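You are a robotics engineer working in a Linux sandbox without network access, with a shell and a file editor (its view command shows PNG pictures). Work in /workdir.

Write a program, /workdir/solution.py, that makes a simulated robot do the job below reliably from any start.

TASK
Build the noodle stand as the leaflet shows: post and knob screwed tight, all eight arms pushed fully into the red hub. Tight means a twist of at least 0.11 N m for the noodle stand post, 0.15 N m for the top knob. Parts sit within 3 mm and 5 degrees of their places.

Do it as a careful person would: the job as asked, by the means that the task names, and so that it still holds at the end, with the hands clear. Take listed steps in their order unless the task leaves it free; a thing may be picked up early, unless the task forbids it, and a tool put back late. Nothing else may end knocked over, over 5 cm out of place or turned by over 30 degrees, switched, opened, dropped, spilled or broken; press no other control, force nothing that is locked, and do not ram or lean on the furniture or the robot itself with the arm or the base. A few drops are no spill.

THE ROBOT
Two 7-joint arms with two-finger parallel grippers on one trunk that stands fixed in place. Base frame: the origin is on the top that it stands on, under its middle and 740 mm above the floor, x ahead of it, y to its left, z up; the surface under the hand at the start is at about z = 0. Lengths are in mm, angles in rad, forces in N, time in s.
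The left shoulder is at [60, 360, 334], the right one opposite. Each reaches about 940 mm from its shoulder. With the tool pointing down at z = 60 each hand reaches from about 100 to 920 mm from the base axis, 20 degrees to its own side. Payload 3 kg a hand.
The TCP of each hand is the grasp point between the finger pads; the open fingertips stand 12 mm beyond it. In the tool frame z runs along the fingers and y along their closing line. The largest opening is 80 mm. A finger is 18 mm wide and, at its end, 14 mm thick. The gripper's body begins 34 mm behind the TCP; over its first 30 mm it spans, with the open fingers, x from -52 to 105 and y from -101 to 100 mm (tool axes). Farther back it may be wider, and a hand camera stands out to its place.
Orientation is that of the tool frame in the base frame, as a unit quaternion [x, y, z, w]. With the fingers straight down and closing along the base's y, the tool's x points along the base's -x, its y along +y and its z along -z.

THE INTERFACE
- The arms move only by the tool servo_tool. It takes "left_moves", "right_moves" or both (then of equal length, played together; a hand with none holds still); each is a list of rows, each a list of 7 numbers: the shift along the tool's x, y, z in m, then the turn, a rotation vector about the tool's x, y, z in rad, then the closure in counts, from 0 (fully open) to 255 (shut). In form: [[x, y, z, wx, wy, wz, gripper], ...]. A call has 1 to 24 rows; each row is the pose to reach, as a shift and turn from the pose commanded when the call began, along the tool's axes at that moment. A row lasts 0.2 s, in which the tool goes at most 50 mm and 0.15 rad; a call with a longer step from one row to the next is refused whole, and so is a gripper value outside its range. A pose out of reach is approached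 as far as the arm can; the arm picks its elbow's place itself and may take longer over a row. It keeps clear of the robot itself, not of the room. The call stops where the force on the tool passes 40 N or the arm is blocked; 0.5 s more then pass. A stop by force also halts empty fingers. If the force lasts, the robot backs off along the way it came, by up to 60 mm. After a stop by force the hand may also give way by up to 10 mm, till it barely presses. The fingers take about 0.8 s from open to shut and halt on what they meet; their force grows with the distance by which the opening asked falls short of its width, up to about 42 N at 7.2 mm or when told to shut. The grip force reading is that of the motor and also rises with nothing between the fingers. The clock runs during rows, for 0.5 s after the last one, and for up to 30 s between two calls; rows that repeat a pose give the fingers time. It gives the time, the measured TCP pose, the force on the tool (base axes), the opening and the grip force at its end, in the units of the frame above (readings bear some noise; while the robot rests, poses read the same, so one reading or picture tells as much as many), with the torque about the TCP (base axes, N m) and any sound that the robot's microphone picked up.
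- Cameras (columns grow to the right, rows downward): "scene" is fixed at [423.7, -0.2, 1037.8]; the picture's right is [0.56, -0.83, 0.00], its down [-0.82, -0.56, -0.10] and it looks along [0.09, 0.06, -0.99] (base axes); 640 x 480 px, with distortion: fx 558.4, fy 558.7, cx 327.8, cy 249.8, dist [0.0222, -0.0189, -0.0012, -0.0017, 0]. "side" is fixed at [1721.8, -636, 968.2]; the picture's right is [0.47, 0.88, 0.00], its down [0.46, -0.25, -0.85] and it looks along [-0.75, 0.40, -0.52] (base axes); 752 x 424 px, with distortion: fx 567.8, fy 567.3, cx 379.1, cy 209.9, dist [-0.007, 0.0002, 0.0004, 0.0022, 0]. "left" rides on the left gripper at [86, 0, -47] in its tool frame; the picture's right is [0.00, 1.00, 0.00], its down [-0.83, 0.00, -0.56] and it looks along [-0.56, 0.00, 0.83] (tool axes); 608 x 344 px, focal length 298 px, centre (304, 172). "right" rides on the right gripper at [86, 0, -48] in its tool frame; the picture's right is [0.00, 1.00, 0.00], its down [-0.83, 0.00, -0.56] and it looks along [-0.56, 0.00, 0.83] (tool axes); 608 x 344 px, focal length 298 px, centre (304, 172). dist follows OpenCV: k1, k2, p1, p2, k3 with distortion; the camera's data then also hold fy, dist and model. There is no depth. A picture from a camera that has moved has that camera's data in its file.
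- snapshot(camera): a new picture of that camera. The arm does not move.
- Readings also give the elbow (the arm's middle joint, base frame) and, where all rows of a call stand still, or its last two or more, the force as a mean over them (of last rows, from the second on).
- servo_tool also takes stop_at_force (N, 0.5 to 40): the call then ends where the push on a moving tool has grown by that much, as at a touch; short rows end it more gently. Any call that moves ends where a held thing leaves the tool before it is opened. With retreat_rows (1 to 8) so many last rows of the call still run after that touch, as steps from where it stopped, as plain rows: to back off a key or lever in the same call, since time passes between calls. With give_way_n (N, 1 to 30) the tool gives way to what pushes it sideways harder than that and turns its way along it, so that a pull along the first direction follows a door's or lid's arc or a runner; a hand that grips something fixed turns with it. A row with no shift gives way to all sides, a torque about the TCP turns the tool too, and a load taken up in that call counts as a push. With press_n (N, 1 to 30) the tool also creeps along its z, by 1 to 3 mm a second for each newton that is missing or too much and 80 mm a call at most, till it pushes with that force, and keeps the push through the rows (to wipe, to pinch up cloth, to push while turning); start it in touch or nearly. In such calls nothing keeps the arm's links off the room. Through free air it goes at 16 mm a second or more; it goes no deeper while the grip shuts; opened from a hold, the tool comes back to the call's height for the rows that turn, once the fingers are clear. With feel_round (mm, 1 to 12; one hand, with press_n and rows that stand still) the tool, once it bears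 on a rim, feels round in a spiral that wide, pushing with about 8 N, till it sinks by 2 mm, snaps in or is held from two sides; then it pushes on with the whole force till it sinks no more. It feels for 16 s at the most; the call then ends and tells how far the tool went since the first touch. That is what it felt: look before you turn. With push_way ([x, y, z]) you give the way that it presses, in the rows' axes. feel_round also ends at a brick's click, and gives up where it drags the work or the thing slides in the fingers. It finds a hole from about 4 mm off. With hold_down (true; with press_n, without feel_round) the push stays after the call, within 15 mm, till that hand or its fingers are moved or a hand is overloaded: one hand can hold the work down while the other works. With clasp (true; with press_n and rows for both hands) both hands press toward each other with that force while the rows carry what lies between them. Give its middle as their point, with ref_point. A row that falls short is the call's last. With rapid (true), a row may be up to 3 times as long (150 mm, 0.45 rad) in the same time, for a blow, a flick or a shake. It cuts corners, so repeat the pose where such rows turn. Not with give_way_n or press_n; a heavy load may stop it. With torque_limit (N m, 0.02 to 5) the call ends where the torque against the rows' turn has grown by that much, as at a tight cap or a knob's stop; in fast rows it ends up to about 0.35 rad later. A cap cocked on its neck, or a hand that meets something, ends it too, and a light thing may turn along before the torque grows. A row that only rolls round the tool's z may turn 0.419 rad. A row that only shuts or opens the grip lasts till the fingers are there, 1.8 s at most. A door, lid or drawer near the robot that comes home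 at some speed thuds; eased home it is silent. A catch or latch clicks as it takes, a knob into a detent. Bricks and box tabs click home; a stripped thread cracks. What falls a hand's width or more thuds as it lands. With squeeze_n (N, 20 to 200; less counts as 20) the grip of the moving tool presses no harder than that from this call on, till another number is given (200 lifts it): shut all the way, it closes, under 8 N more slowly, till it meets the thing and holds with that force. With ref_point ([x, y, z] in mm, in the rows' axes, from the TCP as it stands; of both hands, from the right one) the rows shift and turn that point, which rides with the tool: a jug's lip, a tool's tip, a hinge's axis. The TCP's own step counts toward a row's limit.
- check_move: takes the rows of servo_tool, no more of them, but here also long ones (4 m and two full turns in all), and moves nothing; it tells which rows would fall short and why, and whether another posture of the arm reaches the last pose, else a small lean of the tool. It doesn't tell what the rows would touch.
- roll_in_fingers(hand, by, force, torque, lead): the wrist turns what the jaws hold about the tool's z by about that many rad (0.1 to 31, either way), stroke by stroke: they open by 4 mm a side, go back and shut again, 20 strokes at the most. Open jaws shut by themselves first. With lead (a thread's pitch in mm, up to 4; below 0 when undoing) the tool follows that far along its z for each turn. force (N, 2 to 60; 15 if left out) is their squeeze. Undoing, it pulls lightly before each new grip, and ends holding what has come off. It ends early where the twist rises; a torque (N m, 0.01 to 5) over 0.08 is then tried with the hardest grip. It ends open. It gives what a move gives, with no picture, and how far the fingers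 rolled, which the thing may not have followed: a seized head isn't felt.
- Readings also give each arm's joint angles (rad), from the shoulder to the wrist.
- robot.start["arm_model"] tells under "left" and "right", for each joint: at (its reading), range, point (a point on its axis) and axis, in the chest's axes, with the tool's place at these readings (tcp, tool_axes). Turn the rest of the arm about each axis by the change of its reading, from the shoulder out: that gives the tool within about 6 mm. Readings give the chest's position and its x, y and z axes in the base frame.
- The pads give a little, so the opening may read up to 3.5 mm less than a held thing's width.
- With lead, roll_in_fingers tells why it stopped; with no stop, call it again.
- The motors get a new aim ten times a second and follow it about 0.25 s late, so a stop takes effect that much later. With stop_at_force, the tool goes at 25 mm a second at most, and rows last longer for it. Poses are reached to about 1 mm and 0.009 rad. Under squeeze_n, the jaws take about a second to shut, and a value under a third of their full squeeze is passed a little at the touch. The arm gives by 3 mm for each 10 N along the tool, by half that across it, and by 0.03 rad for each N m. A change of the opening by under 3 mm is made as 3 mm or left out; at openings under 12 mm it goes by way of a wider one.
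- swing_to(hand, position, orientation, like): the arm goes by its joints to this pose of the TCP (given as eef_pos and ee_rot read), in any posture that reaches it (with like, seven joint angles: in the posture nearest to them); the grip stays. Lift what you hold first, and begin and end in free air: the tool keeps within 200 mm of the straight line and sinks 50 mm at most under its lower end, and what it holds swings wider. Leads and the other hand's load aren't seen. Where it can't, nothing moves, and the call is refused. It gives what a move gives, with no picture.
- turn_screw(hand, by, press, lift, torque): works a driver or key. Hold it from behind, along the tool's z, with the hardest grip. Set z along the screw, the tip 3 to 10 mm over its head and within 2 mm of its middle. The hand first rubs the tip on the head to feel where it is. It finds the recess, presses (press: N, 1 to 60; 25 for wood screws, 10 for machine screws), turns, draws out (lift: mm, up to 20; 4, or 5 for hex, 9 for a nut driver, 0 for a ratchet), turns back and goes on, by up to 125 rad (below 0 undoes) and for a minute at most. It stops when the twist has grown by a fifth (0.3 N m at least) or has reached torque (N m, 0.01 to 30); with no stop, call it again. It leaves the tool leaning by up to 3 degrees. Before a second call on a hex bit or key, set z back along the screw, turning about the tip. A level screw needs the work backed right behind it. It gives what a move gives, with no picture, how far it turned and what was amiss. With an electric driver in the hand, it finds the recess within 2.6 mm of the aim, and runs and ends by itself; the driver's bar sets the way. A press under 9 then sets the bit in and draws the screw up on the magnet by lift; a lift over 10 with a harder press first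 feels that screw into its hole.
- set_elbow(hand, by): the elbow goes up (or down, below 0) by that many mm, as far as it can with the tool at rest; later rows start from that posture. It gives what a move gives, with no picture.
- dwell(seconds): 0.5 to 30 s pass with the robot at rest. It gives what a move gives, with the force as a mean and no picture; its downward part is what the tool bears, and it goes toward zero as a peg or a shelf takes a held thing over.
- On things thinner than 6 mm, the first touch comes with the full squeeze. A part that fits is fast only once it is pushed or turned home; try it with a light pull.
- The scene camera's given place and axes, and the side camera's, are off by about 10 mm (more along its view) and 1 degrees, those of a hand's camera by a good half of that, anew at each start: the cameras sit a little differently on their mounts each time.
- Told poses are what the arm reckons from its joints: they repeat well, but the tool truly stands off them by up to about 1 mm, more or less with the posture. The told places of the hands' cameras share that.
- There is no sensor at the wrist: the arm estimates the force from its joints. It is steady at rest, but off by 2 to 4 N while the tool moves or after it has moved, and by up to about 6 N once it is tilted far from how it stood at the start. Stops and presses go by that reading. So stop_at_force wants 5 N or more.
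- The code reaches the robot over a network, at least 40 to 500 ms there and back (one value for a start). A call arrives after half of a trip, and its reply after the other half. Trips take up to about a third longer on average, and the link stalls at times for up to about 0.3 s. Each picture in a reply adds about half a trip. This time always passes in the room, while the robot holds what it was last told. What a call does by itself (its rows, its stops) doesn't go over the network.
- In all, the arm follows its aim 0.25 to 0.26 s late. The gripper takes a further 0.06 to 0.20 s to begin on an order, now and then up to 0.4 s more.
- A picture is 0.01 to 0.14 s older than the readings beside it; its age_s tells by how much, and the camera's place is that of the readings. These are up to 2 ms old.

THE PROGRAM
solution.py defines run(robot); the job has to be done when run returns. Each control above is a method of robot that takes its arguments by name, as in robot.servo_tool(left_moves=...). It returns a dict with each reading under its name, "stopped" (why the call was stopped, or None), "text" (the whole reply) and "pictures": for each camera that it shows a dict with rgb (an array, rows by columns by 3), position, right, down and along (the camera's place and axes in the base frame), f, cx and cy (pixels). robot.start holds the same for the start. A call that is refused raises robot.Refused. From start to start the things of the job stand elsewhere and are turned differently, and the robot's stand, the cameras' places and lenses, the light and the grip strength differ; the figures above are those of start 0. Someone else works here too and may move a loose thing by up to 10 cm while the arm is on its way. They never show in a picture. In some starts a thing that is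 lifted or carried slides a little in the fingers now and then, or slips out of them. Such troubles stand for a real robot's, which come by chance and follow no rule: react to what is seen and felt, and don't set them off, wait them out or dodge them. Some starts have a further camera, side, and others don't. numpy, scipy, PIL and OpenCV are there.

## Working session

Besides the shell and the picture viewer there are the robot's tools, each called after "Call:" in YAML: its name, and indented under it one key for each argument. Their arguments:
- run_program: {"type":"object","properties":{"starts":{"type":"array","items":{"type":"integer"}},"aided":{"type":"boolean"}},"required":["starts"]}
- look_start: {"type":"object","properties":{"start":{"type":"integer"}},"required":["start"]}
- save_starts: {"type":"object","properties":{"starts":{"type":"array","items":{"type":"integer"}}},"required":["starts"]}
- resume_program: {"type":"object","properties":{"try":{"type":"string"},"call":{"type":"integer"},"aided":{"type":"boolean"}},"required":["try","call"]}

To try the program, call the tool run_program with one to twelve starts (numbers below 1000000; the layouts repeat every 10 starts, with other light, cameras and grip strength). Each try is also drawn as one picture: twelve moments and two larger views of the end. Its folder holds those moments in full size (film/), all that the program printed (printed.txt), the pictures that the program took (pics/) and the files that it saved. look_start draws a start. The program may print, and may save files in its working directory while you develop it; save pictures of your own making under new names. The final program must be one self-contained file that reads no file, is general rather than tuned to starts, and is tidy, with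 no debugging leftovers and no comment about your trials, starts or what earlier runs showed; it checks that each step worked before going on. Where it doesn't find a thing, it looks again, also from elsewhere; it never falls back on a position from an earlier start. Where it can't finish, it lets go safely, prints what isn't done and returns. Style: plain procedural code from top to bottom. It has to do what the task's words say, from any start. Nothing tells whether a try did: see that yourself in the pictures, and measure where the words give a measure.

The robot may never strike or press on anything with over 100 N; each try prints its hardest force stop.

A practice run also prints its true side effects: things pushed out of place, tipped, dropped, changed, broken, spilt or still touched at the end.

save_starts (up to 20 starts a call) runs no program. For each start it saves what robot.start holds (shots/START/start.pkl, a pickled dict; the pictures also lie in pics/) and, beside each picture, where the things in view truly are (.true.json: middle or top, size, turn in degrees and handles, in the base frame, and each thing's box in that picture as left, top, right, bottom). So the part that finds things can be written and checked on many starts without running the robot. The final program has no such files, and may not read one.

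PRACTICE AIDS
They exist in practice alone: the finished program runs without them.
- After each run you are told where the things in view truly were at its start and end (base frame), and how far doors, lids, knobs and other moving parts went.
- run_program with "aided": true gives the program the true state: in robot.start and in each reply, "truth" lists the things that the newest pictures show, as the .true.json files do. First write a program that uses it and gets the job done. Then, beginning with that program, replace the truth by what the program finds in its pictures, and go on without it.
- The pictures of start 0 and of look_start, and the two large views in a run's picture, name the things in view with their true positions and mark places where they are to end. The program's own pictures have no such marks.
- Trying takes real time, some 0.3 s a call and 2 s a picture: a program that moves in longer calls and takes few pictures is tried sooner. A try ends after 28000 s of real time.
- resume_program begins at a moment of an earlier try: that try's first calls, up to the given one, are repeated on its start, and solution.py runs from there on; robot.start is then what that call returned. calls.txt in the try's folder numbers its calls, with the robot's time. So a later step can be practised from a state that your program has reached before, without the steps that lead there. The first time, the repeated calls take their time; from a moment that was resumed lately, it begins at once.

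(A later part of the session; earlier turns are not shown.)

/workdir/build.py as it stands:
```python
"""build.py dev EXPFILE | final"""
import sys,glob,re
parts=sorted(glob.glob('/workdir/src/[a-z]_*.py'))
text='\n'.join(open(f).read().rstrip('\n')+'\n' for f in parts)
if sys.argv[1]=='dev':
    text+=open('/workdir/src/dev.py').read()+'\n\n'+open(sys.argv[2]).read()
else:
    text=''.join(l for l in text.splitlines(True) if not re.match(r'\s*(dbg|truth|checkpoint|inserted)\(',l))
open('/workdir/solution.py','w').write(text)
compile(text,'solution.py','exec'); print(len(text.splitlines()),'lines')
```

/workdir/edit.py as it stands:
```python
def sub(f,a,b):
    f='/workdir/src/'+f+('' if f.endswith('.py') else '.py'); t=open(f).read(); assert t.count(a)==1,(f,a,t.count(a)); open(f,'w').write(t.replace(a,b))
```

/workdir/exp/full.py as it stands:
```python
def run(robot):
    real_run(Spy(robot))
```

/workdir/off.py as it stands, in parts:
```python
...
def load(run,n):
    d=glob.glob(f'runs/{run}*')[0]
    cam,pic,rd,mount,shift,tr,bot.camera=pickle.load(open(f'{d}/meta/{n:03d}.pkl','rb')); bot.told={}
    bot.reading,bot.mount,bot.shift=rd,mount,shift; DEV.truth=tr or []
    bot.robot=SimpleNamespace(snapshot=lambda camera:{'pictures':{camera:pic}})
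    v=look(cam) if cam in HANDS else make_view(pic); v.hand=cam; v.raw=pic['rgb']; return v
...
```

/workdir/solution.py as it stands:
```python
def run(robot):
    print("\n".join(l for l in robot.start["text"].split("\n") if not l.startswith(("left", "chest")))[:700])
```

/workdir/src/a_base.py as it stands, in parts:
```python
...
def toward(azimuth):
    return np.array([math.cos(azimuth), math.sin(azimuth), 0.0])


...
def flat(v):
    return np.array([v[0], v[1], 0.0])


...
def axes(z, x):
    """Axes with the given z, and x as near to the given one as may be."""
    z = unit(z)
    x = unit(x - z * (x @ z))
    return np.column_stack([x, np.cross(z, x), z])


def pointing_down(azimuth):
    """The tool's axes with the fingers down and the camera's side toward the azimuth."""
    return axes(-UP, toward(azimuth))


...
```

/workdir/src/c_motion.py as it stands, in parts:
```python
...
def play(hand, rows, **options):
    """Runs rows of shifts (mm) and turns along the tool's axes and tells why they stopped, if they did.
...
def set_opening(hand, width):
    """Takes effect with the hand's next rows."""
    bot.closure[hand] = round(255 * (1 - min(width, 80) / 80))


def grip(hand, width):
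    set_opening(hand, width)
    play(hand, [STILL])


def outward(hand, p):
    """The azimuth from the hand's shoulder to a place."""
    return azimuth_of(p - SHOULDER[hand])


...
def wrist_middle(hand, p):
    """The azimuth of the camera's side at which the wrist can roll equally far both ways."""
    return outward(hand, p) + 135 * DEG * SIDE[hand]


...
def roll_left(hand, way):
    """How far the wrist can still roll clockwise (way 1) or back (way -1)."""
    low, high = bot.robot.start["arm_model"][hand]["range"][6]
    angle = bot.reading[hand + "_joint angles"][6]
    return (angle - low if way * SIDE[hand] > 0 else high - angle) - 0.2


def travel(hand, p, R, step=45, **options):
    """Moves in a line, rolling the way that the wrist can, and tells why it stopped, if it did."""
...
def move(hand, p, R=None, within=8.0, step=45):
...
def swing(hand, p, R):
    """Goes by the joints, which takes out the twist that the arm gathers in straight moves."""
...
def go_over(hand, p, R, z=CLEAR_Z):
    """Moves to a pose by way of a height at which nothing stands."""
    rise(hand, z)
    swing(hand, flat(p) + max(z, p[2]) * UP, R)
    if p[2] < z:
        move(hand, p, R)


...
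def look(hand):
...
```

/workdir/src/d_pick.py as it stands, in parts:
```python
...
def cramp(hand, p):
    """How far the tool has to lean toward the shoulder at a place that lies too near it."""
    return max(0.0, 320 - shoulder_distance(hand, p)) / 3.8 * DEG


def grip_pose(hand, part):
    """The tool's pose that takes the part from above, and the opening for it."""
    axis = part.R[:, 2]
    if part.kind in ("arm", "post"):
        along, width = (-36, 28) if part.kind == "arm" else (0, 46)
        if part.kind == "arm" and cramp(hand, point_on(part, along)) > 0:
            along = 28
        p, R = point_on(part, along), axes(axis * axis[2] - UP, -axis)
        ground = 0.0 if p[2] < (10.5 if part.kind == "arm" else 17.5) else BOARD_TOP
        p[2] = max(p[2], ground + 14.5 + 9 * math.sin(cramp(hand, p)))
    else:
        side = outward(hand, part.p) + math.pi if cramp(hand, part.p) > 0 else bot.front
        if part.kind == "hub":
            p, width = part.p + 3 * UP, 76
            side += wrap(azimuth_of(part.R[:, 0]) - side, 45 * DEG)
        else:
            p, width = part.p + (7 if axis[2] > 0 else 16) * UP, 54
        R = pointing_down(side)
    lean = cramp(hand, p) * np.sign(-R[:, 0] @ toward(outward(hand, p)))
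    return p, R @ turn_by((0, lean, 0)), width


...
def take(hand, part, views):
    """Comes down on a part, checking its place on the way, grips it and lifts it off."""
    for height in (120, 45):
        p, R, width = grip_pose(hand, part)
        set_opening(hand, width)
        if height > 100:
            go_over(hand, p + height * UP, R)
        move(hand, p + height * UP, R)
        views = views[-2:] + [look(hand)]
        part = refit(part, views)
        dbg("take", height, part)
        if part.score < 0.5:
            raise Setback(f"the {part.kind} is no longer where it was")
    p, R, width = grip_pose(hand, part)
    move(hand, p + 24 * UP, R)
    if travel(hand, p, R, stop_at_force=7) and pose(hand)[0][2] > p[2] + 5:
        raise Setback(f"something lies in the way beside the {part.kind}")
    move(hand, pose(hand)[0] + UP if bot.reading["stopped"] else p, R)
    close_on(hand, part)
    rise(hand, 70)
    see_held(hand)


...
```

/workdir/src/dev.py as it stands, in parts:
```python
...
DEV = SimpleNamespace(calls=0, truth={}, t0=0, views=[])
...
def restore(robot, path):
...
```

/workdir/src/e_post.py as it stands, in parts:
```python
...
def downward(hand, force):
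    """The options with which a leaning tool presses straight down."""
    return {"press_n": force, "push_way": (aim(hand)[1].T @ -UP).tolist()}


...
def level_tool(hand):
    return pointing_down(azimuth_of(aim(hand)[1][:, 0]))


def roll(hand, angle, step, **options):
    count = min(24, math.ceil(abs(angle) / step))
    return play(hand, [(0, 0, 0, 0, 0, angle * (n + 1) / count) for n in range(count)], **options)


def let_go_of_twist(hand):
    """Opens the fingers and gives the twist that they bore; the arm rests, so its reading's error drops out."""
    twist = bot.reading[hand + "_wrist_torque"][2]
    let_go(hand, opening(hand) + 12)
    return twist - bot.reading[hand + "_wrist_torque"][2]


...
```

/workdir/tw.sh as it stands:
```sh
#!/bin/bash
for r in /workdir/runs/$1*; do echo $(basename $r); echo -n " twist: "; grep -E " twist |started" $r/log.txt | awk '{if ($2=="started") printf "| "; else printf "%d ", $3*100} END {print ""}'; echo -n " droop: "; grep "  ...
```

```bash
cd /workdir && cat > /tmp/e.py <<'E'
import sys; sys.path.insert(0,'/workdir')
from edit import sub
sub('d_pick','''        p[2] = max(p[2], ground + 14.5 + 9 * math.sin(cramp(hand, p)))
''','''        p[2] = max(p[2], ground + 15 + max(0, bot.shift[hand][2]) + 9 * math.sin(cramp(hand, p)))
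''')
sub('d_pick','''    if travel(hand, p, R, stop_at_force=7) and''','''    if travel(hand, p, R, step=3, stop_at_force=7) and''')
E
python3 /tmp/e.py && python3 build.py final && for r in 047 048 050; do ./tw.sh $r | grep -v droop | paste - - ; done; for d in runs/048* runs/050*; do grep " twist " $d/log.txt | tail -1 | awk '{printf "%s ", $5}'; done
```

```text
1510 lines
047_start32	 twist: | 1 1 0 0 -4 7 1 3 0 2 -2 5 -6 0 -1 1 -1 0 0 -2 -1 -1 0 0 2 2 2 -1 -5 3 1 -6 -8 2 7 -11 -3 3 -8 -1 6 -1 11 1 23 21 | -7 0 -5 -5 0 -3 15 14 12 14 17 15 12 11 13 15 16 19 15 19 19 17 14 13 18 18 18 25 
047_start40	 twist: | -4 -24 15 19 | -1 -2 8 -1 4 -15 -6 25 27 
047_start41	 twist: | 7 2 -2 -10 -17 20 37 | 11 4 2 4 -6 0 3 35 34 
047_start43	 twist: | 1 1 3 2 17 28 | 5 1 0 0 2 -2 33 26 
047_start44	 twist: | 7 2 1 4 7 0 -5 -1 5 -2 -2 2 0 -4 10 1 4 0 0 2 -1 -3 18 15 | 0 3 4 12 -4 0 3 22 13 28 
047_start45	 twist: | 9 4 -2 6 0 -6 -2 -2 -13 15 -9 3 8 4 8 10 25 8 2 6 8 10 -11 -13 24 25 | 6 4 6 2 -8 0 31 26 
048_start32	 twist: | 4 -7 25 16 13 | 0 2 0 3 6 2 -1 25 18 3 12 15 14 10 34 27 
048_start47	 twist: | 1 3 25 31 32 | 1 1 -5 -1 3 3 27 37 43 
048_start48	 twist: | 5 4 18 24 13 | 1 4 5 -3 2 1 19 13 16 16 15 17 7 26 25 9 
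048_start49	 twist: | 1 -3 33 39 36 | 3 11 -2 2 4 3 3 28 22 32 
048_start50	 twist: | 5 1 34 28 31 | -2 -2 -1 2 4 1 44 28 33 
048_start51	 twist: | 6 6 14 21 24 | 4 2 -2 -7 1 0 38 34 39 
048_start52	 twist: | 1 1 22 9 15 | -1 -4 4 2 2 1 28 28 28 
048_start53	 twist: | 0 0 24 28 25 | 1 -2 3 1 -1 7 27 28 25 
050_start69	 twist: | -4 4 27 27 28 | -2 1 -4 -3 -3 4 28 16 31 
2.276 10.160 3.899 7.140 8.369 8.876 8.527 6.944 6.118 
```

```bash
cd /workdir && for s in 048_start47 048_start48 048_start32 048_start50 050_start69; do echo $s; awk '/CHECKPOINT 3/{f=1} /CHECKPOINT 4/{f=0} f' runs/$s/log.txt | grep -E "REL| twist " | awk '{if($2=="REL") printf "[%s %s] ",$3,$4; else printf "T%.2f/%.1f\n",$3,$5}' | tail -12; done; python3 - <<'E'
import pickle,glob,re
out={}
for f in sorted(glob.glob('/workdir/runs/0[345]*/meta/'),reverse=True):
    s=re.search(r'start(\d+)',f).group(1)
    if s in out: continue
    best=[]
    for g in sorted(glob.glob(f+'*.pkl'))[12:26]:
        r=pickle.load(open(g,'rb'))[2]
        best+= [r.get('left_finger_force',0),r.get('right_finger_force',0)]
    if best and max(best)>5: out[s]=max(best)
print(sorted((round(v),k) for k,v in out.items()))
E
```

```text
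048_start47
[38 84] [38 170] [38 154] T0.01/11.0
[38 -113] [38 -128] [38 -129] T0.01/10.9
[38 -32] [38 -47] T-0.05/10.9
[38 -34] [37 -34] [38 54] [38 39] T-0.01/10.6
[38 127] [38 113] [38 112] T0.03/10.6
[38 -158] [38 -173] T0.03/10.3
[38 8] [38 0] T0.27/10.4
[37 0] T0.37/10.3
T0.43/10.2
048_start48
[-135 88] [-135 73] T0.02/3.8
[-135 162] [-135 147] T0.01/3.9
[-135 -27] [-135 -30] T0.19/4.0
T0.13/3.9
[-135 -31] T0.16/3.9
T0.16/3.9
[-135 -32] T0.15/3.9
T0.17/4.1
T0.07/4.0
[-135 -33] T0.26/3.9
T0.25/4.0
T0.09/3.9
048_start32
[-146 85] [-146 70] T0.06/2.1
[-146 160] [-146 145] T0.02/2.5
[-146 -93] [-146 -94] [-146 -93] T-0.01/2.6
[-146 -95] [-146 -96] T0.25/2.7
T0.18/2.5
[-146 -97] T0.03/2.3
T0.12/2.4
[-146 -98] T0.15/2.5
T0.14/2.4
T0.10/2.5
T0.34/2.3
[-146 -99] T0.27/2.3
048_start50
[112 165] [113 -116] [112 -130] [112 -131] T-0.02/8.5
[113 -57] [113 -73] T-0.02/8.4
[113 6] [112 -9] T-0.01/8.4
[113 67] [112 53] [112 52] T0.02/8.5
[112 134] [113 119] T0.04/8.2
[113 -161] [113 -176] T0.01/8.3
[113 65] [112 59] T0.44/8.5
[113 55] T0.28/8.3
T0.33/8.4
050_start69
[120 -175] [120 -173] [120 -71] [120 -87] T-0.02/6.7
[120 15] [120 1] T0.01/6.5
[120 0] [120 102] [120 86] T-0.04/6.1
[119 -171] [120 174] T-0.03/6.1
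[119 -83] [120 -98] T-0.03/6.2
[120 5] [120 -10] T0.04/6.3
[120 102] [120 93] T0.28/6.2
T0.16/6.2
[120 92] T0.31/6.1
[(20, '3'), (20, '31'), (20, '32'), (21, '11'), (21, '48'), (23, '40'), (24, '34'), (26, '1'), (26, '30'), (26, '45'), (27, '18'), (27, '33'), (27, '8'), (28, '4'), (28, '5'), (28, '7'), (30, '44'), (32, '6'), (32, '69'), (33, '43'), (34, '2'), (37, '41'), (37, '49'), (39, '21'), (40, '9'), (41, '52'), (42, '0'), (42, '17'), (42, '51'), (43, '23'), (43, '29'), (44, '12'), (44, '47'), (44, '53'), (45, '27'), (45, '50')]
```

```bash
cd /workdir && d=$(ls -d /workdir/runs/048_start48); cat > exp/hold.py <<E
def strokes(hand, n, press, tag):
    z, out = KNOB_HEAD + 1.5, []
    for _ in range(n):
        move(hand, flat(bot.stand.p) + (z + 14) * UP, level_tool(hand), within=15)
        roll(hand, -min(1.2, roll_left(hand, -1)), 0.35)
        idle = bot.reading[hand + "_contact_force"][2]
        move(hand, flat(bot.stand.p) + z * UP, level_tool(hand))
        grip(hand, 0)
        if press:
            roll(hand, 0.27, 0.045, press_n=max(1, press + idle))
        else:
            roll(hand, 0.27, 0.045)
        out.append(let_go_of_twist(hand))
    y = {k: t["yaw"] for t in DEV.truth for k in ("foot", "post", "knob") if k in t["name"]}
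    print(tag, press, "mean %.3f +- %.3f" % (np.mean(out), np.std(out) / math.sqrt(n)), y, DEV.rel)


def run(robot):
    restore(robot, "$d/state_4.pkl")
    bot.variation = 0
    hand, holder = "left", "right"
    set_opening(hand, 60)
    go_over(hand, flat(bot.stand.p) + (KNOB_HEAD + 15) * UP, pointing_down(wrist_middle(hand, bot.stand.p)))
    look(hand)
    strokes(hand, 1, 4, "free")
    strokes(hand, 24, 4, "free")
    strokes(hand, 8, 0, "free")
    away = toward(outward(holder, bot.stand.p))
    p = flat(bot.stand.p) - 62 * away + 32 * UP
    R = axes(away * math.tan(45 * DEG) - UP, UP)
    set_opening(holder, 0)
    swing(holder, p - 150 * away + 250 * UP, R)
    move(holder, p - 80 * R[:, 2], R)
    move(holder, p + 8 * UP, R)
    play(holder, [STILL] * 12, hold_down=True, **downward(holder, 10))
    print(bot.reading["text"])
    bot.robot.snapshot(camera="scene")
    strokes(hand, 24, 0, "held")
    strokes(hand, 24, 4, "held")
    strokes(hand, 24, 0, "held")
E
python3 build.py dev exp/hold.py; grep "CHECKPOINT 4" $d/log.txt
```

```text
1711 lines
@289 CHECKPOINT 4
```

Call:
resume_program:
  try: "048_start48"
  call: 289
  aided: true

```text
start 48: the program ran to its end; ended at 1172 s after 638 calls; force stops 0; side effects: nt foot is still touched; nt knob is still touched; picture: runs/061_start48/film.png
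truly, at the start (base frame, mm): noodle stand foot middle [572.0, -128.0, 20.0], turned 1.0 degrees; arm hub middle [430.0, -10.0, 22.0], turned -52.0 degrees; drying arm middle [625.0, -430.0, 23.0], turned -2.0 degrees; drying arm middle [583.0, -428.0, 23.0], turned -2.0 degrees; drying arm middle [541.0, -427.0, 23.0], turned -2.0 degrees; drying arm middle [499.0, -425.0, 23.0], turned -2.0 degrees; drying arm middle [621.0, 101.0, 23.0], turned 180.0 degrees; drying arm middle [579.0, 101.0, 23.0], turned 180.0 degrees; drying arm middle [537.0, 101.0, 23.0], turned 180.0 degrees; drying arm middle [495.0, 101.0, 23.0], turned 180.0 degrees; noodle stand post middle [438.0, -432.0, 30.0], turned -2.0 degrees; top knob middle [674.0, 152.0, 19.0], turned -26.0 degrees; right noodle board middle [515.0, 105.0, 11.0], turned 90.0 degrees; left noodle board middle [519.0, -430.0, 13.0], turned 88.0 degrees
truly, at the end (base frame, mm): noodle stand foot middle [576.0, -164.0, 20.0], turned -112.0 degrees; arm hub middle [576.0, -164.0, 199.0], turned -64.0 degrees; drying arm middle [625.0, -430.0, 23.0], turned -2.0 degrees; drying arm middle [583.0, -428.0, 23.0], turned -2.0 degrees; drying arm middle [541.0, -427.0, 23.0], turned -2.0 degrees; drying arm middle [499.0, -425.0, 23.0], turned -2.0 degrees; drying arm middle [621.0, 101.0, 23.0], turned 180.0 degrees; drying arm middle [579.0, 101.0, 23.0], turned 180.0 degrees; drying arm middle [537.0, 101.0, 23.0], turned 180.0 degrees; drying arm middle [495.0, 101.0, 23.0], turned 180.0 degrees; noodle stand post middle [576.0, -165.0, 126.0], turned 113.0 degrees; top knob middle [576.0, -165.0, 231.0], turned 70.0 degrees; right noodle board middle [515.0, 105.0, 11.0], turned 90.0 degrees; left noodle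 board middle [519.0, -430.0, 13.0], turned 88.0 degrees; noodle stand leaflet middle [172.0, -46.0, 133.0], turned 86.0 degrees
free 4 mean 0.180 +- 0.000 {'foot': -142.0, 'post': 83.0, 'knob': 49.0} (-135, -34)
free 4 mean 0.197 +- 0.014 {'foot': 36.0, 'post': -99.0, 'knob': -138.0} (-135, -39)
free 0 mean 0.109 +- 0.014 {'foot': -82.0, 'post': 143.0, 'knob': 103.0} (-135, -40)
time_s: 679.1
left_eef_pos: [570.5, -131.1, 237.4]
left_ee_rot: [-0.42, 0.907, 0.002, -0.001]
left_contact_force: [0.0, 0.2, 0.6]
left_mean force: [-0.07, 0.14, 0.55]
left_wrist_torque: [-0.19, -0.04, -0.13]
left_gripper_width: 42.4
left_finger_force: 0.1
left_joint angles: [0.815, 0.586, -0.063, 1.473, 0.04, 1.087, 1.611]
left_elbow: [231.1, 186.1, 552.1]
right_eef_pos: [514.4, -157.7, 36.0]
right_ee_rot: [0.903, 0.193, 0.375, -0.08]
right_contact_force: [0.5, -1.5, 8.9]
right_mean force: [0.58, -1.34, 7.82]
right_still pressing with: 10
right_wrist_torque: [-0.23, 0.31, 0.02]
right_gripper_width: 0.0
right_finger_force: 16.3
right_joint angles: [2.395, -0.841, -2.203, 2.414, -2.798, 0.599, -1.026]
right_elbow: [302.2, -493.0, 507.8]
right joints allow a turn about the tool's z of: [4.014, -2.793]
chest position: [0.0, -0.0, 334.0]
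chest axes: [[1.0, 0.0, 0.0001], [0.0, 1.0, 0.0], [-0.0001, 0.0, 1.0]]
held 0 mean 0.165 +- 0.021 {'foot': -90.0, 'post': 135.0, 'knob': 93.0} (-135, -42)
held 4 mean 0.117 +- 0.011 {'foot': -91.0, 'post': 134.0, 'knob': 90.0} (-135, -44)
held 0 mean 0.025 +- 0.014 {'foot': -112.0, 'post': 113.0, 'knob': 70.0} (-135, -43)
```

```bash
cd /workdir && python3 build.py final && cp solution.py final_v2.py && diff final_v1.py final_v2.py
```

```text
1510 lines
726c726
<         p[2] = max(p[2], ground + 14.5 + 9 * math.sin(cramp(hand, p)))
---
>         p[2] = max(p[2], ground + 15 + max(0, bot.shift[hand][2]) + 9 * math.sin(cramp(hand, p)))
758c758
<     if travel(hand, p, R, stop_at_force=7) and pose(hand)[0][2] > p[2] + 5:
---
>     if travel(hand, p, R, step=3, stop_at_force=7) and pose(hand)[0][2] > p[2] + 5:
```

Call:
run_program:
  starts: [1070,2071,3072,4073,5074,6075,7076,8077,9078,10079]
  aided: false

```text
start 1070: the program ran to its end; ended at 1441 s after 881 calls; force stops 0; side effects: none; picture: runs/062_start1070/film.png
truly, at the start (base frame, mm): noodle stand foot middle [434.0, -7.0, 20.0], turned 112.0 degrees; arm hub middle [242.0, 79.0, 22.0], turned 135.0 degrees; drying arm middle [695.0, -112.0, 23.0], turned 48.0 degrees; drying arm middle [666.0, -143.0, 23.0], turned 48.0 degrees; drying arm middle [638.0, -174.0, 23.0], turned 48.0 degrees; drying arm middle [610.0, -205.0, 23.0], turned 48.0 degrees; drying arm middle [332.0, 263.0, 23.0], turned -135.0 degrees; drying arm middle [302.0, 233.0, 23.0], turned -135.0 degrees; drying arm middle [273.0, 204.0, 23.0], turned -135.0 degrees; drying arm middle [243.0, 174.0, 23.0], turned -135.0 degrees; noodle stand post middle [575.0, -256.0, 30.0], turned 48.0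 degrees; top knob middle [166.0, 183.0, 28.0], turned -173.0 degrees; left noodle board middle [626.0, -193.0, 13.0], turned 138.0 degrees; noodle stand leaflet middle [234.0, -226.0, 133.0], turned 123.0 degrees; right noodle board middle [254.0, 191.0, 11.0], turned 135.0 degrees
truly, at the end (base frame, mm): noodle stand foot middle [434.0, -7.0, 20.0], turned 13.0 degrees; arm hub middle [434.0, -6.0, 199.0], turned 136.0 degrees; drying arm middle [502.0, -73.0, 196.0], turned 35.0 degrees; drying arm middle [368.0, -74.0, 196.0], turned -55.0 degrees; drying arm middle [500.0, 62.0, 196.0], turned 125.0 degrees; drying arm middle [365.0, 60.0, 196.0], turned -145.0 degrees; drying arm middle [529.0, -5.0, 196.0], turned -79.0 degrees; drying arm middle [435.0, -102.0, 196.0], turned -169.0 degrees; drying arm middle [339.0, -7.0, 196.0], turned 101.0 degrees; drying arm middle [433.0, 89.0, 196.0], turned 11.0 degrees; noodle stand post middle [434.0, -7.0, 126.0], turned 127.0 degrees; top knob middle [434.0, -7.0, 231.0], turned 176.0 degrees; small yellow t-shirt middle [528.0, -574.0, 38.0], its own corners (two of the hem, then the upper outer ends) [[519.0, -566.0, 27.0], [523.0, -589.0, 5.0], [585.0, -548.0, 5.0], [499.0, -661.0, 7.0]], the middle of its top edge [566.0, -622.0, 5.0], 18% lying open; ironing basket middle [536.0, -577.0, 23.0], turned -135.0 degrees
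setback: the arm is not seen in the right hand
the stand is built

start 2071: the program ran to its end; ended at 1528 s after 930 calls; force stops 0; side effects: none; picture: runs/062_start2071/film.png
truly, at the start (base frame, mm): noodle stand foot middle [466.0, 20.0, 20.0], turned -125.0 degrees; arm hub middle [204.0, 63.0, 22.0], turned -148.0 degrees; drying arm middle [694.0, -102.0, 23.0], turned 48.0 degrees; drying arm middle [666.0, -133.0, 23.0], turned 48.0 degrees; drying arm middle [638.0, -164.0, 23.0], turned 48.0 degrees; drying arm middle [610.0, -195.0, 23.0], turned 48.0 degrees; drying arm middle [328.0, 257.0, 23.0], turned -136.0 degrees; drying arm middle [298.0, 227.0, 23.0], turned -136.0 degrees; drying arm middle [268.0, 198.0, 23.0], turned -136.0 degrees; drying arm middle [238.0, 168.0, 23.0], turned -136.0 degrees; noodle stand post middle [576.0, -247.0, 30.0], turned 48.0 degrees; top knob middle [117.0, 148.0, 28.0], turned -59.0 degrees; left noodle board middle [626.0, -183.0, 13.0], turned 138.0 degrees; noodle stand leaflet middle [344.0, -260.0, 133.0], turned 134.0 degrees
truly, at the end (base frame, mm): noodle stand foot middle [466.0, 22.0, 20.0], turned -82.0 degrees; arm hub middle [466.0, 22.0, 199.0], turned 5.0 degrees; drying arm middle [393.0, 83.0, 196.0], turned 61.0 degrees; drying arm middle [404.0, -51.0, 196.0], turned -51.0 degrees; drying arm middle [527.0, 95.0, 196.0], turned 130.0 degrees; drying arm middle [539.0, -40.0, 196.0], turned 39.0 degrees; drying arm middle [370.0, 14.0, 196.0], turned 106.0 degrees; drying arm middle [561.0, 30.0, 196.0], turned -74.0 degrees; drying arm middle [474.0, -74.0, 196.0], turned -164.0 degrees; drying arm middle [456.0, 117.0, 196.0], turned 16.0 degrees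; noodle stand post middle [466.0, 22.0, 126.0], turned -88.0 degrees; top knob middle [466.0, 22.0, 231.0], turned 94.0 degrees; small yellow t-shirt middle [528.0, -574.0, 38.0], its own corners (two of the hem, then the upper outer ends) [[519.0, -566.0, 27.0], [523.0, -589.0, 5.0], [585.0, -548.0, 5.0], [499.0, -661.0, 7.0]], the middle of its top edge [566.0, -622.0, 5.0], 18% lying open; ironing basket middle [536.0, -577.0, 23.0], turned -135.0 degrees; noodle stand leaflet middle [344.0, -260.0, 133.0], turned 134.0 degrees
the stand is built

start 3072: the program ran to its end; ended at 1284 s after 845 calls; force stops 0; side effects: none; picture: runs/062_start3072/film.png
truly, at the start (base frame, mm): noodle stand foot middle [572.0, -129.0, 20.0], turned 12.0 degrees; arm hub middle [404.0, 126.0, 22.0], turned 178.0 degrees; drying arm middle [627.0, -393.0, 23.0], turned -1.0 degrees; drying arm middle [585.0, -392.0, 23.0], turned -1.0 degrees; drying arm middle [543.0, -391.0, 23.0], turned -1.0 degrees; drying arm middle [501.0, -390.0, 23.0], turned -1.0 degrees; drying arm middle [619.0, 148.0, 23.0], turned -180.0 degrees; drying arm middle [577.0, 148.0, 23.0], turned -180.0 degrees; drying arm middle [535.0, 148.0, 23.0], turned -180.0 degrees; drying arm middle [493.0, 148.0, 23.0], turned -180.0 degrees; noodle stand post middle [440.0, -398.0, 30.0], turned -1.0 degrees; top knob middle [418.0, 270.0, 28.0], turned -94.0 degrees; right noodle board middle [513.0, 152.0, 11.0], turned 90.0 degrees; left noodle board middle [521.0, -395.0, 13.0], turned 89.0 degrees; noodle stand leaflet middle [218.0, -46.0, 133.0], turned 94.0 degrees
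truly, at the end (base frame, mm): noodle stand foot middle [572.0, -130.0, 20.0], turned -29.0 degrees; arm hub middle [572.0, -130.0, 199.0], turned -123.0 degrees; drying arm middle [590.0, -223.0, 196.0], turned 1.0 degrees; drying arm middle [552.0, -36.0, 196.0], turned -179.0 degrees; drying arm middle [478.0, -148.0, 196.0], turned -89.0 degrees; drying arm middle [665.0, -111.0, 196.0], turned 91.0 degrees; drying arm middle [651.0, -182.0, 196.0], turned 67.0 degrees; drying arm middle [492.0, -78.0, 196.0], turned -112.0 degrees; drying arm middle [520.0, -209.0, 196.0], turned -22.0 degrees; drying arm middle [624.0, -50.0, 196.0], turned 157.0 degrees; noodle stand post middle [572.0, -130.0, 126.0], turned -176.0 degrees; top knob middle [572.0, -130.0, 231.0], turned 83.0 degrees; left noodle board middle [522.0, -395.0, 13.0], turned 89.0 degrees; small yellow t-shirt middle [167.0, -580.0, 38.0], its own corners (two of the hem, then the upper outer ends) [[166.0, -568.0, 27.0], [153.0, -586.0, 5.0], [226.0, -602.0, 5.0], [85.0, -620.0, 7.0]], the middle of its top edge [160.0, -641.0, 5.0], 18% lying open; ironing basket middle [170.0, -587.0, 23.0], turned 180.0 degrees
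the stand is built

start 4073: the program ran to its end; ended at 1128 s after 848 calls; force stops 0; side effects: none; picture: runs/062_start4073/film.png
truly, at the start (base frame, mm): noodle stand foot middle [475.0, -120.0, 20.0], turned 82.0 degrees; arm hub middle [427.0, 85.0, 22.0], turned 90.0 degrees; drying arm middle [609.0, -372.0, 23.0], turned 2.0 degrees; drying arm middle [567.0, -374.0, 23.0], turned 2.0 degrees; drying arm middle [525.0, -375.0, 23.0], turned 2.0 degrees; drying arm middle [483.0, -376.0, 23.0], turned 2.0 degrees; drying arm middle [621.0, 151.0, 23.0], turned 180.0 degrees; drying arm middle [579.0, 151.0, 23.0], turned 180.0 degrees; drying arm middle [537.0, 151.0, 23.0], turned 180.0 degrees; drying arm middle [495.0, 151.0, 23.0], turned 180.0 degrees; noodle stand post middle [422.0, -387.0, 30.0], turned 2.0 degrees; top knob middle [409.0, 176.0, 28.0], turned 72.0 degrees; left noodle board middle [503.0, -380.0, 13.0], turned 92.0 degrees; right noodle board middle [515.0, 155.0, 11.0], turned 90.0 degrees; noodle stand leaflet middle [186.0, -11.0, 133.0], turned 84.0 degrees
truly, at the end (base frame, mm): noodle stand foot middle [474.0, -119.0, 20.0], turned 0.0 degrees; arm hub middle [474.0, -120.0, 199.0], turned 121.0 degrees; drying arm middle [566.0, -144.0, 196.0], turned 64.0 degrees; drying arm middle [451.0, -212.0, 196.0], turned 177.0 degrees; drying arm middle [382.0, -97.0, 196.0], turned -115.0 degrees; drying arm middle [498.0, -27.0, 196.0], turned 155.0 degrees; drying arm middle [556.0, -72.0, 196.0], turned 131.0 degrees; drying arm middle [523.0, -201.0, 196.0], turned 42.0 degrees; drying arm middle [393.0, -169.0, 196.0], turned -48.0 degrees; drying arm middle [425.0, -38.0, 196.0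], turned -138.0 degrees; noodle stand post middle [474.0, -119.0, 126.0], turned 138.0 degrees; top knob middle [474.0, -119.0, 231.0], turned -150.0 degrees; left noodle board middle [501.0, -380.0, 13.0], turned 92.0 degrees; small yellow t-shirt middle [167.0, -579.0, 38.0], its own corners (two of the hem, then the upper outer ends) [[167.0, -568.0, 27.0], [153.0, -586.0, 5.0], [226.0, -602.0, 5.0], [85.0, -620.0, 7.0]], the middle of its top edge [160.0, -641.0, 5.0], 18% lying open; ironing basket middle [170.0, -587.0, 23.0], turned -180.0 degrees
setback: the left hand does not reach [ 478. -119.  266.]
setback: the left hand was stopped: stopped in row 5 (left hand): the held thing left the tool; the commanded pose is now the measured one
setback: the arm does not go into the hole
the stand is built

start 5074: the program ran to its end; ended at 1106 s after 827 calls; force stops 0; side effects: none; picture: runs/062_start5074/film.png
truly, at the start (base frame, mm): noodle stand foot middle [488.0, -119.0, 20.0], turned -86.0 degrees; arm hub middle [397.0, 48.0, 22.0], turned -140.0 degrees; drying arm middle [618.0, -361.0, 23.0], turned 5.0 degrees; drying arm middle [576.0, -364.0, 23.0], turned 5.0 degrees; drying arm middle [534.0, -367.0, 23.0], turned 5.0 degrees; drying arm middle [492.0, -371.0, 23.0], turned 5.0 degrees; drying arm middle [621.0, 151.0, 23.0], turned 180.0 degrees; drying arm middle [579.0, 151.0, 23.0], turned 180.0 degrees; drying arm middle [537.0, 151.0, 23.0], turned 180.0 degrees; drying arm middle [495.0, 151.0, 23.0], turned 180.0 degrees; noodle stand post middle [432.0, -385.0, 30.0], turned 5.0 degrees; top knob middle [321.0, 201.0, 19.0], turned 171.0 degrees; left noodle board middle [512.0, -373.0, 13.0],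 turned 95.0 degrees; right noodle board middle [515.0, 155.0, 11.0], turned 90.0 degrees
truly, at the end (base frame, mm): noodle stand foot middle [487.0, -118.0, 20.0], turned -19.0 degrees; arm hub middle [487.0, -118.0, 199.0], turned 30.0 degrees; drying arm middle [579.0, -142.0, 196.0], turned 65.0 degrees; drying arm middle [463.0, -210.0, 196.0], turned -25.0 degrees; drying arm middle [511.0, -25.0, 196.0], turned 155.0 degrees; drying arm middle [395.0, -93.0, 196.0], turned -116.0 degrees; drying arm middle [569.0, -69.0, 196.0], turned 131.0 degrees; drying arm middle [536.0, -199.0, 196.0], turned 42.0 degrees; drying arm middle [405.0, -165.0, 196.0], turned -49.0 degrees; drying arm middle [439.0, -35.0, 196.0], turned -139.0 degrees; noodle stand post middle [487.0, -118.0, 126.0], turned -72.0 degrees; top knob middle [487.0, -118.0, 231.0], turned 151.0 degrees; left noodle board middle [514.0, -373.0, 13.0], turned 95.0 degrees; small yellow t-shirt middle [167.0, -579.0, 38.0], its own corners (two of the hem, then the upper outer ends) [[167.0, -568.0, 27.0], [153.0, -586.0, 5.0], [226.0, -602.0, 5.0], [85.0, -620.0, 7.0]], the middle of its top edge [160.0, -641.0, 5.0], 18% lying open; ironing basket middle [170.0, -587.0, 23.0], turned -180.0 degrees
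the stand is built

start 6075: the program ran to its end; ended at 1204 s after 809 calls; force stops 0; side effects: none; picture: runs/062_start6075/film.png
truly, at the start (base frame, mm): noodle stand foot middle [508.0, -111.0, 20.0], turned 106.0 degrees; arm hub middle [346.0, 123.0, 22.0], turned 93.0 degrees; drying arm middle [571.0, -371.0, 23.0], turned 0.0 degrees; drying arm middle [529.0, -371.0, 23.0], turned 0.0 degrees; drying arm middle [487.0, -371.0, 23.0], turned 0.0 degrees; drying arm middle [445.0, -371.0, 23.0], turned 0.0 degrees; drying arm middle [571.0, 151.0, 23.0], turned 180.0 degrees; drying arm middle [529.0, 151.0, 23.0], turned 180.0 degrees; drying arm middle [487.0, 151.0, 23.0], turned 180.0 degrees; drying arm middle [445.0, 151.0, 23.0], turned 180.0 degrees; noodle stand post middle [384.0, -380.0, 30.0], turned 0.0 degrees; top knob middle [389.0, 232.0, 28.0], turned -155.0 degrees; right noodle board middle [465.0, 155.0, 11.0], turned 90.0 degrees; left noodle board middle [465.0, -375.0, 13.0], turned 90.0 degrees; noodle stand leaflet middle [174.0, -30.0, 133.0], turned 86.0 degrees
truly, at the end (base frame, mm): noodle stand foot middle [505.0, -110.0, 20.0], turned 95.0 degrees; arm hub middle [505.0, -110.0, 199.0], turned 177.0 degrees; drying arm middle [575.0, -45.0, 196.0], turned 122.0 degrees; drying arm middle [440.0, -39.0, 196.0], turned -148.0 degrees; drying arm middle [434.0, -174.0, 196.0], turned -59.0 degrees; drying arm middle [569.0, -180.0, 196.0], turned 32.0 degrees; drying arm middle [600.0, -113.0, 196.0], turned 98.0 degrees; drying arm middle [409.0, -106.0, 196.0], turned -81.0 degrees; drying arm middle [501.0, -205.0, 196.0], turned 8.0 degrees; drying arm middle [508.0, -14.0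, 196.0], turned -172.0 degrees; noodle stand post middle [505.0, -110.0, 126.0], turned -148.0 degrees; top knob middle [505.0, -110.0, 231.0], turned 46.0 degrees; left noodle board middle [465.0, -375.0, 13.0], turned 90.0 degrees; small yellow t-shirt middle [117.0, -580.0, 38.0], its own corners (two of the hem, then the upper outer ends) [[116.0, -568.0, 27.0], [103.0, -586.0, 5.0], [176.0, -602.0, 5.0], [35.0, -620.0, 7.0]], the middle of its top edge [110.0, -641.0, 5.0], 18% lying open; ironing basket middle [120.0, -587.0, 23.0], turned 180.0 degrees
the stand is built

start 7076: the program ran to its end; ended at 1077 s after 785 calls; force stops 0; side effects: none; picture: runs/062_start7076/film.png
truly, at the start (base frame, mm): noodle stand foot middle [501.0, -105.0, 20.0], turned -107.0 degrees; arm hub middle [437.0, 129.0, 22.0], turned -88.0 degrees; drying arm middle [620.0, -393.0, 23.0], turned -4.0 degrees; drying arm middle [578.0, -390.0, 23.0], turned -4.0 degrees; drying arm middle [536.0, -387.0, 23.0], turned -4.0 degrees; drying arm middle [494.0, -384.0, 23.0], turned -4.0 degrees; drying arm middle [621.0, 151.0, 23.0], turned 180.0 degrees; drying arm middle [579.0, 151.0, 23.0], turned 180.0 degrees; drying arm middle [537.0, 151.0, 23.0], turned 180.0 degrees; drying arm middle [495.0, 151.0, 23.0], turned 180.0 degrees; noodle stand post middle [433.0, -389.0, 30.0], turned -4.0 degrees; top knob middle [449.0, 223.0, 28.0], turned 4.0 degrees; right noodle board middle [515.0, 155.0, 11.0], turned 90.0 degrees; left noodle board middle [514.0, -389.0, 13.0], turned 86.0 degrees
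truly, at the end (base frame, mm): noodle stand foot middle [501.0, -105.0, 20.0], turned 144.0 degrees; arm hub middle [501.0, -105.0, 199.0], turned -104.0 degrees; drying arm middle [593.0, -129.0, 196.0], turned 65.0 degrees; drying arm middle [477.0, -198.0, 196.0], turned -25.0 degrees; drying arm middle [408.0, -82.0, 196.0], turned -115.0 degrees; drying arm middle [524.0, -13.0, 196.0], turned 155.0 degrees; drying arm middle [583.0, -57.0, 196.0], turned 131.0 degrees; drying arm middle [549.0, -187.0, 196.0], turned 41.0 degrees; drying arm middle [419.0, -154.0, 196.0], turned -49.0 degrees; drying arm middle [452.0, -23.0, 196.0], turned -138.0 degrees; noodle stand post middle [501.0, -105.0, 126.0], turned 114.0 degrees; top knob middle [501.0, -105.0, 231.0], turned 113.0 degrees; left noodle board middle [516.0, -390.0, 13.0], turned 86.0 degrees; small yellow t-shirt middle [167.0, -580.0, 38.0], its own corners (two of the hem, then the upper outer ends) [[166.0, -568.0, 27.0], [153.0, -586.0, 5.0], [226.0, -602.0, 5.0], [85.0, -620.0, 7.0]], the middle of its top edge [160.0, -641.0, 5.0], 18% lying open; ironing basket middle [170.0, -587.0, 23.0], turned 180.0 degrees
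the stand is built

start 8077: the program ran to its end; ended at 1238 s after 768 calls; force stops 0; side effects: none; picture: runs/062_start8077/film.png
truly, at the start (base frame, mm): noodle stand foot middle [523.0, -104.0, 20.0], turned -174.0 degrees; arm hub middle [390.0, 76.0, 22.0], turned -111.0 degrees; drying arm middle [626.0, -380.0, 23.0], turned -3.0 degrees; drying arm middle [584.0, -379.0, 23.0], turned -3.0 degrees; drying arm middle [542.0, -377.0, 23.0], turned -3.0 degrees; drying arm middle [500.0, -375.0, 23.0], turned -3.0 degrees; drying arm middle [618.0, 152.0, 23.0], turned 179.0 degrees; drying arm middle [576.0, 152.0, 23.0], turned 179.0 degrees; drying arm middle [534.0, 153.0, 23.0], turned 179.0 degrees; drying arm middle [492.0, 154.0, 23.0], turned 179.0 degrees; noodle stand post middle [439.0, -381.0, 30.0], turned -3.0 degrees; top knob middle [430.0, 238.0, 28.0], turned 9.0 degrees; right noodle board middle [513.0, 158.0, 11.0], turned 89.0 degrees; left noodle board middle [520.0, -380.0, 13.0], turned 87.0 degrees
truly, at the end (base frame, mm): noodle stand foot middle [524.0, -105.0, 20.0], turned 131.0 degrees; arm hub middle [523.0, -105.0, 199.0], turned -52.0 degrees; drying arm middle [618.0, -117.0, 196.0], turned 72.0 degrees; drying arm middle [510.0, -199.0, 196.0], turned -19.0 degrees; drying arm middle [429.0, -92.0, 196.0], turned -108.0 degrees; drying arm middle [535.0, -10.0, 196.0], turned 162.0 degrees; drying arm middle [599.0, -47.0, 196.0], turned 138.0 degrees; drying arm middle [581.0, -181.0, 196.0], turned 48.0 degrees; drying arm middle [465.0, -29.0, 196.0], turned -132.0 degrees; drying arm middle [448.0, -163.0, 196.0], turned -41.0 degrees; noodle stand post middle [524.0,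 -105.0, 126.0], turned 168.0 degrees; top knob middle [524.0, -105.0, 231.0], turned 169.0 degrees; left noodle board middle [521.0, -380.0, 13.0], turned 87.0 degrees; small yellow t-shirt middle [167.0, -580.0, 38.0], its own corners (two of the hem, then the upper outer ends) [[166.0, -568.0, 27.0], [153.0, -586.0, 5.0], [226.0, -602.0, 5.0], [85.0, -620.0, 7.0]], the middle of its top edge [160.0, -641.0, 5.0], 18% lying open; ironing basket middle [170.0, -587.0, 23.0], turned 180.0 degrees
the stand is built

start 9078: the program ran to its end; ended at 1486 s after 1084 calls; force stops 0; side effects: none; picture: runs/062_start9078/film.png
truly, at the start (base frame, mm): noodle stand foot middle [572.0, -128.0, 20.0], turned 1.0 degrees; arm hub middle [430.0, -10.0, 22.0], turned -52.0 degrees; drying arm middle [625.0, -430.0, 23.0], turned -2.0 degrees; drying arm middle [583.0, -428.0, 23.0], turned -2.0 degrees; drying arm middle [541.0, -427.0, 23.0], turned -2.0 degrees; drying arm middle [499.0, -425.0, 23.0], turned -2.0 degrees; drying arm middle [621.0, 101.0, 23.0], turned 180.0 degrees; drying arm middle [579.0, 101.0, 23.0], turned 180.0 degrees; drying arm middle [537.0, 101.0, 23.0], turned 180.0 degrees; drying arm middle [495.0, 101.0, 23.0], turned 180.0 degrees; noodle stand post middle [438.0, -432.0, 30.0], turned -2.0 degrees; top knob middle [674.0, 152.0, 19.0], turned -26.0 degrees; right noodle board middle [515.0, 105.0, 11.0], turned 90.0 degrees; left noodle board middle [519.0, -430.0, 13.0], turned 88.0 degrees; noodle stand leaflet middle [183.0, -57.0, 133.0], turned 89.0 degrees
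truly, at the end (base frame, mm): noodle stand foot middle [571.0, -130.0, 20.0], turned 163.0 degrees; arm hub middle [572.0, -130.0, 199.0], turned -123.0 degrees; drying arm middle [591.0, -223.0, 196.0], turned 1.0 degrees; drying arm middle [478.0, -149.0, 196.0], turned -89.0 degrees; drying arm middle [553.0, -36.0, 196.0], turned -180.0 degrees; drying arm middle [665.0, -110.0, 196.0], turned 91.0 degrees; drying arm middle [652.0, -182.0, 196.0], turned 68.0 degrees; drying arm middle [492.0, -78.0, 196.0], turned -113.0 degrees; drying arm middle [520.0, -210.0, 196.0], turned -22.0 degrees; drying arm middle [624.0, -50.0, 196.0], turned 157.0 degrees; noodle stand post middle [571.0, -130.0, 126.0], turned 26.0 degrees; top knob middle [571.0, -130.0, 231.0], turned -119.0 degrees; left noodle board middle [518.0, -430.0, 13.0], turned 88.0 degrees; small yellow t-shirt middle [167.0, -630.0, 38.0], its own corners (two of the hem, then the upper outer ends) [[166.0, -618.0, 27.0], [153.0, -636.0, 5.0], [226.0, -652.0, 5.0], [85.0, -670.0, 7.0]], the middle of its top edge [160.0, -691.0, 5.0], 18% lying open; ironing basket middle [170.0, -637.0, 23.0], turned 180.0 degrees
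setback: the views of the foot do not agree
setback: the knob does not go over the stud
setback: the knob does not go over the stud
setback: the arm does not go into the hole
the stand is built

start 10079: the program ran to its end; ended at 1102 s after 796 calls; force stops 0; side effects: none; picture: runs/062_start10079/film.png
truly, at the start (base frame, mm): noodle stand foot middle [582.0, -100.0, 20.0], turned 108.0 degrees; arm hub middle [437.0, 113.0, 22.0], turned 75.0 degrees; drying arm middle [621.0, -371.0, 23.0], turned 0.0 degrees; drying arm middle [579.0, -371.0, 23.0], turned 0.0 degrees; drying arm middle [537.0, -371.0, 23.0], turned 0.0 degrees; drying arm middle [495.0, -371.0, 23.0], turned 0.0 degrees; drying arm middle [621.0, 151.0, 23.0], turned 180.0 degrees; drying arm middle [579.0, 151.0, 23.0], turned 180.0 degrees; drying arm middle [537.0, 151.0, 23.0], turned 180.0 degrees; drying arm middle [495.0, 151.0, 23.0], turned 180.0 degrees; noodle stand post middle [434.0, -380.0, 30.0], turned 0.0 degrees; top knob middle [455.0, 219.0, 28.0], turned 100.0 degrees; left noodle board middle [515.0, -375.0, 13.0], turned 90.0 degrees; right noodle board middle [515.0, 155.0, 11.0], turned 90.0 degrees; noodle stand leaflet middle [221.0, -41.0, 133.0], turned 103.0 degrees
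truly, at the end (base frame, mm): noodle stand foot middle [582.0, -100.0, 20.0], turned 66.0 degrees; arm hub middle [581.0, -101.0, 199.0], turned 145.0 degrees; drying arm middle [487.0, -117.0, 196.0], turned -91.0 degrees; drying arm middle [564.0, -7.0, 196.0], turned 180.0 degrees; drying arm middle [598.0, -194.0, 196.0], turned 0.0 degrees; drying arm middle [675.0, -84.0, 196.0], turned 90.0 degrees; drying arm middle [527.0, -179.0, 196.0], turned -24.0 degrees; drying arm middle [503.0, -46.0, 196.0], turned -114.0 degrees; drying arm middle [660.0, -155.0, 196.0], turned 66.0 degrees; drying arm middle [636.0, -23.0, 196.0], turned 156.0 degrees; noodle stand post middle [582.0, -100.0, 126.0], turned -175.0 degrees; top knob middle [582.0, -100.0, 231.0], turned -82.0 degrees; left noodle board middle [516.0, -375.0, 13.0], turned 90.0 degrees; small yellow t-shirt middle [167.0, -580.0, 38.0], its own corners (two of the hem, then the upper outer ends) [[166.0, -568.0, 27.0], [153.0, -586.0, 5.0], [226.0, -602.0, 5.0], [85.0, -620.0, 7.0]], the middle of its top edge [160.0, -641.0, 5.0], 18% lying open; ironing basket middle [170.0, -587.0, 23.0], turned 180.0 degrees
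setback: the knob is no longer where it was
the stand is built
```

```bash
cd /workdir && python3 build.py dev exp/full.py
```

```text
1673 lines
```

Call:
run_program:
  starts: [4073,9078]
  aided: true

```text
start 4073: the program ran to its end; ended at 1067 s after 802 calls; force stops 0; side effects: none; picture: runs/063_start4073/film.png
truly, at the start (base frame, mm): noodle stand foot middle [475.0, -120.0, 20.0], turned 82.0 degrees; arm hub middle [427.0, 85.0, 22.0], turned 90.0 degrees; drying arm middle [609.0, -372.0, 23.0], turned 2.0 degrees; drying arm middle [567.0, -374.0, 23.0], turned 2.0 degrees; drying arm middle [525.0, -375.0, 23.0], turned 2.0 degrees; drying arm middle [483.0, -376.0, 23.0], turned 2.0 degrees; drying arm middle [621.0, 151.0, 23.0], turned 180.0 degrees; drying arm middle [579.0, 151.0, 23.0], turned 180.0 degrees; drying arm middle [537.0, 151.0, 23.0], turned 180.0 degrees; drying arm middle [495.0, 151.0, 23.0], turned 180.0 degrees; noodle stand post middle [422.0, -387.0, 30.0], turned 2.0 degrees; top knob middle [409.0, 176.0, 28.0], turned 72.0 degrees; left noodle board middle [503.0, -380.0, 13.0], turned 92.0 degrees; right noodle board middle [515.0, 155.0, 11.0], turned 90.0 degrees; noodle stand leaflet middle [186.0, -11.0, 133.0], turned 84.0 degrees
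truly, at the end (base frame, mm): noodle stand foot middle [474.0, -119.0, 20.0], turned 11.0 degrees; arm hub middle [475.0, -119.0, 199.0], turned 121.0 degrees; drying arm middle [567.0, -141.0, 196.0], turned 66.0 degrees; drying arm middle [453.0, -212.0, 196.0], turned -24.0 degrees; drying arm middle [382.0, -97.0, 196.0], turned -114.0 degrees; drying arm middle [497.0, -26.0, 196.0], turned -3.0 degrees; drying arm middle [556.0, -69.0, 196.0], turned 132.0 degrees; drying arm middle [525.0, -200.0, 196.0], turned 43.0 degrees; drying arm middle [393.0, -169.0, 196.0], turned -48.0 degrees; drying arm middle [425.0, -37.0, 196.0], turned -138.0 degrees; noodle stand post middle [474.0, -119.0, 126.0], turned 150.0 degrees; top knob middle [474.0, -119.0, 231.0], turned -147.0 degrees; left noodle board middle [500.0, -380.0, 13.0], turned 92.0 degrees; small yellow t-shirt middle [167.0, -579.0, 38.0], its own corners (two of the hem, then the upper outer ends) [[167.0, -568.0, 27.0], [153.0, -586.0, 5.0], [226.0, -602.0, 5.0], [85.0, -620.0, 7.0]], the middle of its top edge [160.0, -641.0, 5.0], 18% lying open; ironing basket middle [170.0, -587.0, 23.0], turned -180.0 degrees
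setback: the left hand was stopped: stopped in row 1 (left hand): the held thing left the tool; the commanded pose is now the measured one
setback: the hub is no longer where it was
the stand is built

start 9078: the program ran to its end; ended at 1096 s after 763 calls; force stops 0; side effects: none; picture: runs/063_start9078/film.png
truly, at the start (base frame, mm): noodle stand foot middle [572.0, -128.0, 20.0], turned 1.0 degrees; arm hub middle [430.0, -10.0, 22.0], turned -52.0 degrees; drying arm middle [625.0, -430.0, 23.0], turned -2.0 degrees; drying arm middle [583.0, -428.0, 23.0], turned -2.0 degrees; drying arm middle [541.0, -427.0, 23.0], turned -2.0 degrees; drying arm middle [499.0, -425.0, 23.0], turned -2.0 degrees; drying arm middle [621.0, 101.0, 23.0], turned 180.0 degrees; drying arm middle [579.0, 101.0, 23.0], turned 180.0 degrees; drying arm middle [537.0, 101.0, 23.0], turned 180.0 degrees; drying arm middle [495.0, 101.0, 23.0], turned 180.0 degrees; noodle stand post middle [438.0, -432.0, 30.0], turned -2.0 degrees; top knob middle [674.0, 152.0, 19.0], turned -26.0 degrees; right noodle board middle [515.0, 105.0, 11.0], turned 90.0 degrees; left noodle board middle [519.0, -430.0, 13.0], turned 88.0 degrees; noodle stand leaflet middle [183.0, -57.0, 133.0], turned 89.0 degrees
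truly, at the end (base frame, mm): noodle stand foot middle [571.0, -129.0, 20.0], turned -39.0 degrees; arm hub middle [572.0, -129.0, 199.0], turned 11.0 degrees; drying arm middle [589.0, -223.0, 196.0], turned 0.0 degrees; drying arm middle [554.0, -35.0, 196.0], turned -180.0 degrees; drying arm middle [478.0, -146.0, 196.0], turned 111.0 degrees; drying arm middle [665.0, -112.0, 196.0], turned 90.0 degrees; drying arm middle [650.0, -182.0, 196.0], turned 67.0 degrees; drying arm middle [493.0, -75.0, 196.0], turned -114.0 degrees; drying arm middle [518.0, -208.0, 196.0], turned -23.0 degrees; drying arm middle [625.0, -50.0, 196.0], turned 156.0 degrees; noodle stand post middle [571.0, -129.0, 126.0], turned -173.0 degrees; top knob middle [571.0, -129.0, 231.0], turned 150.0 degrees; left noodle board middle [517.0, -430.0, 13.0], turned 88.0 degrees; small yellow t-shirt middle [167.0, -630.0, 38.0], its own corners (two of the hem, then the upper outer ends) [[166.0, -618.0, 27.0], [153.0, -636.0, 5.0], [226.0, -652.0, 5.0], [85.0, -670.0, 7.0]], the middle of its top edge [160.0, -691.0, 5.0], 18% lying open; ironing basket middle [170.0, -637.0, 23.0], turned 180.0 degrees
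the stand is built
```

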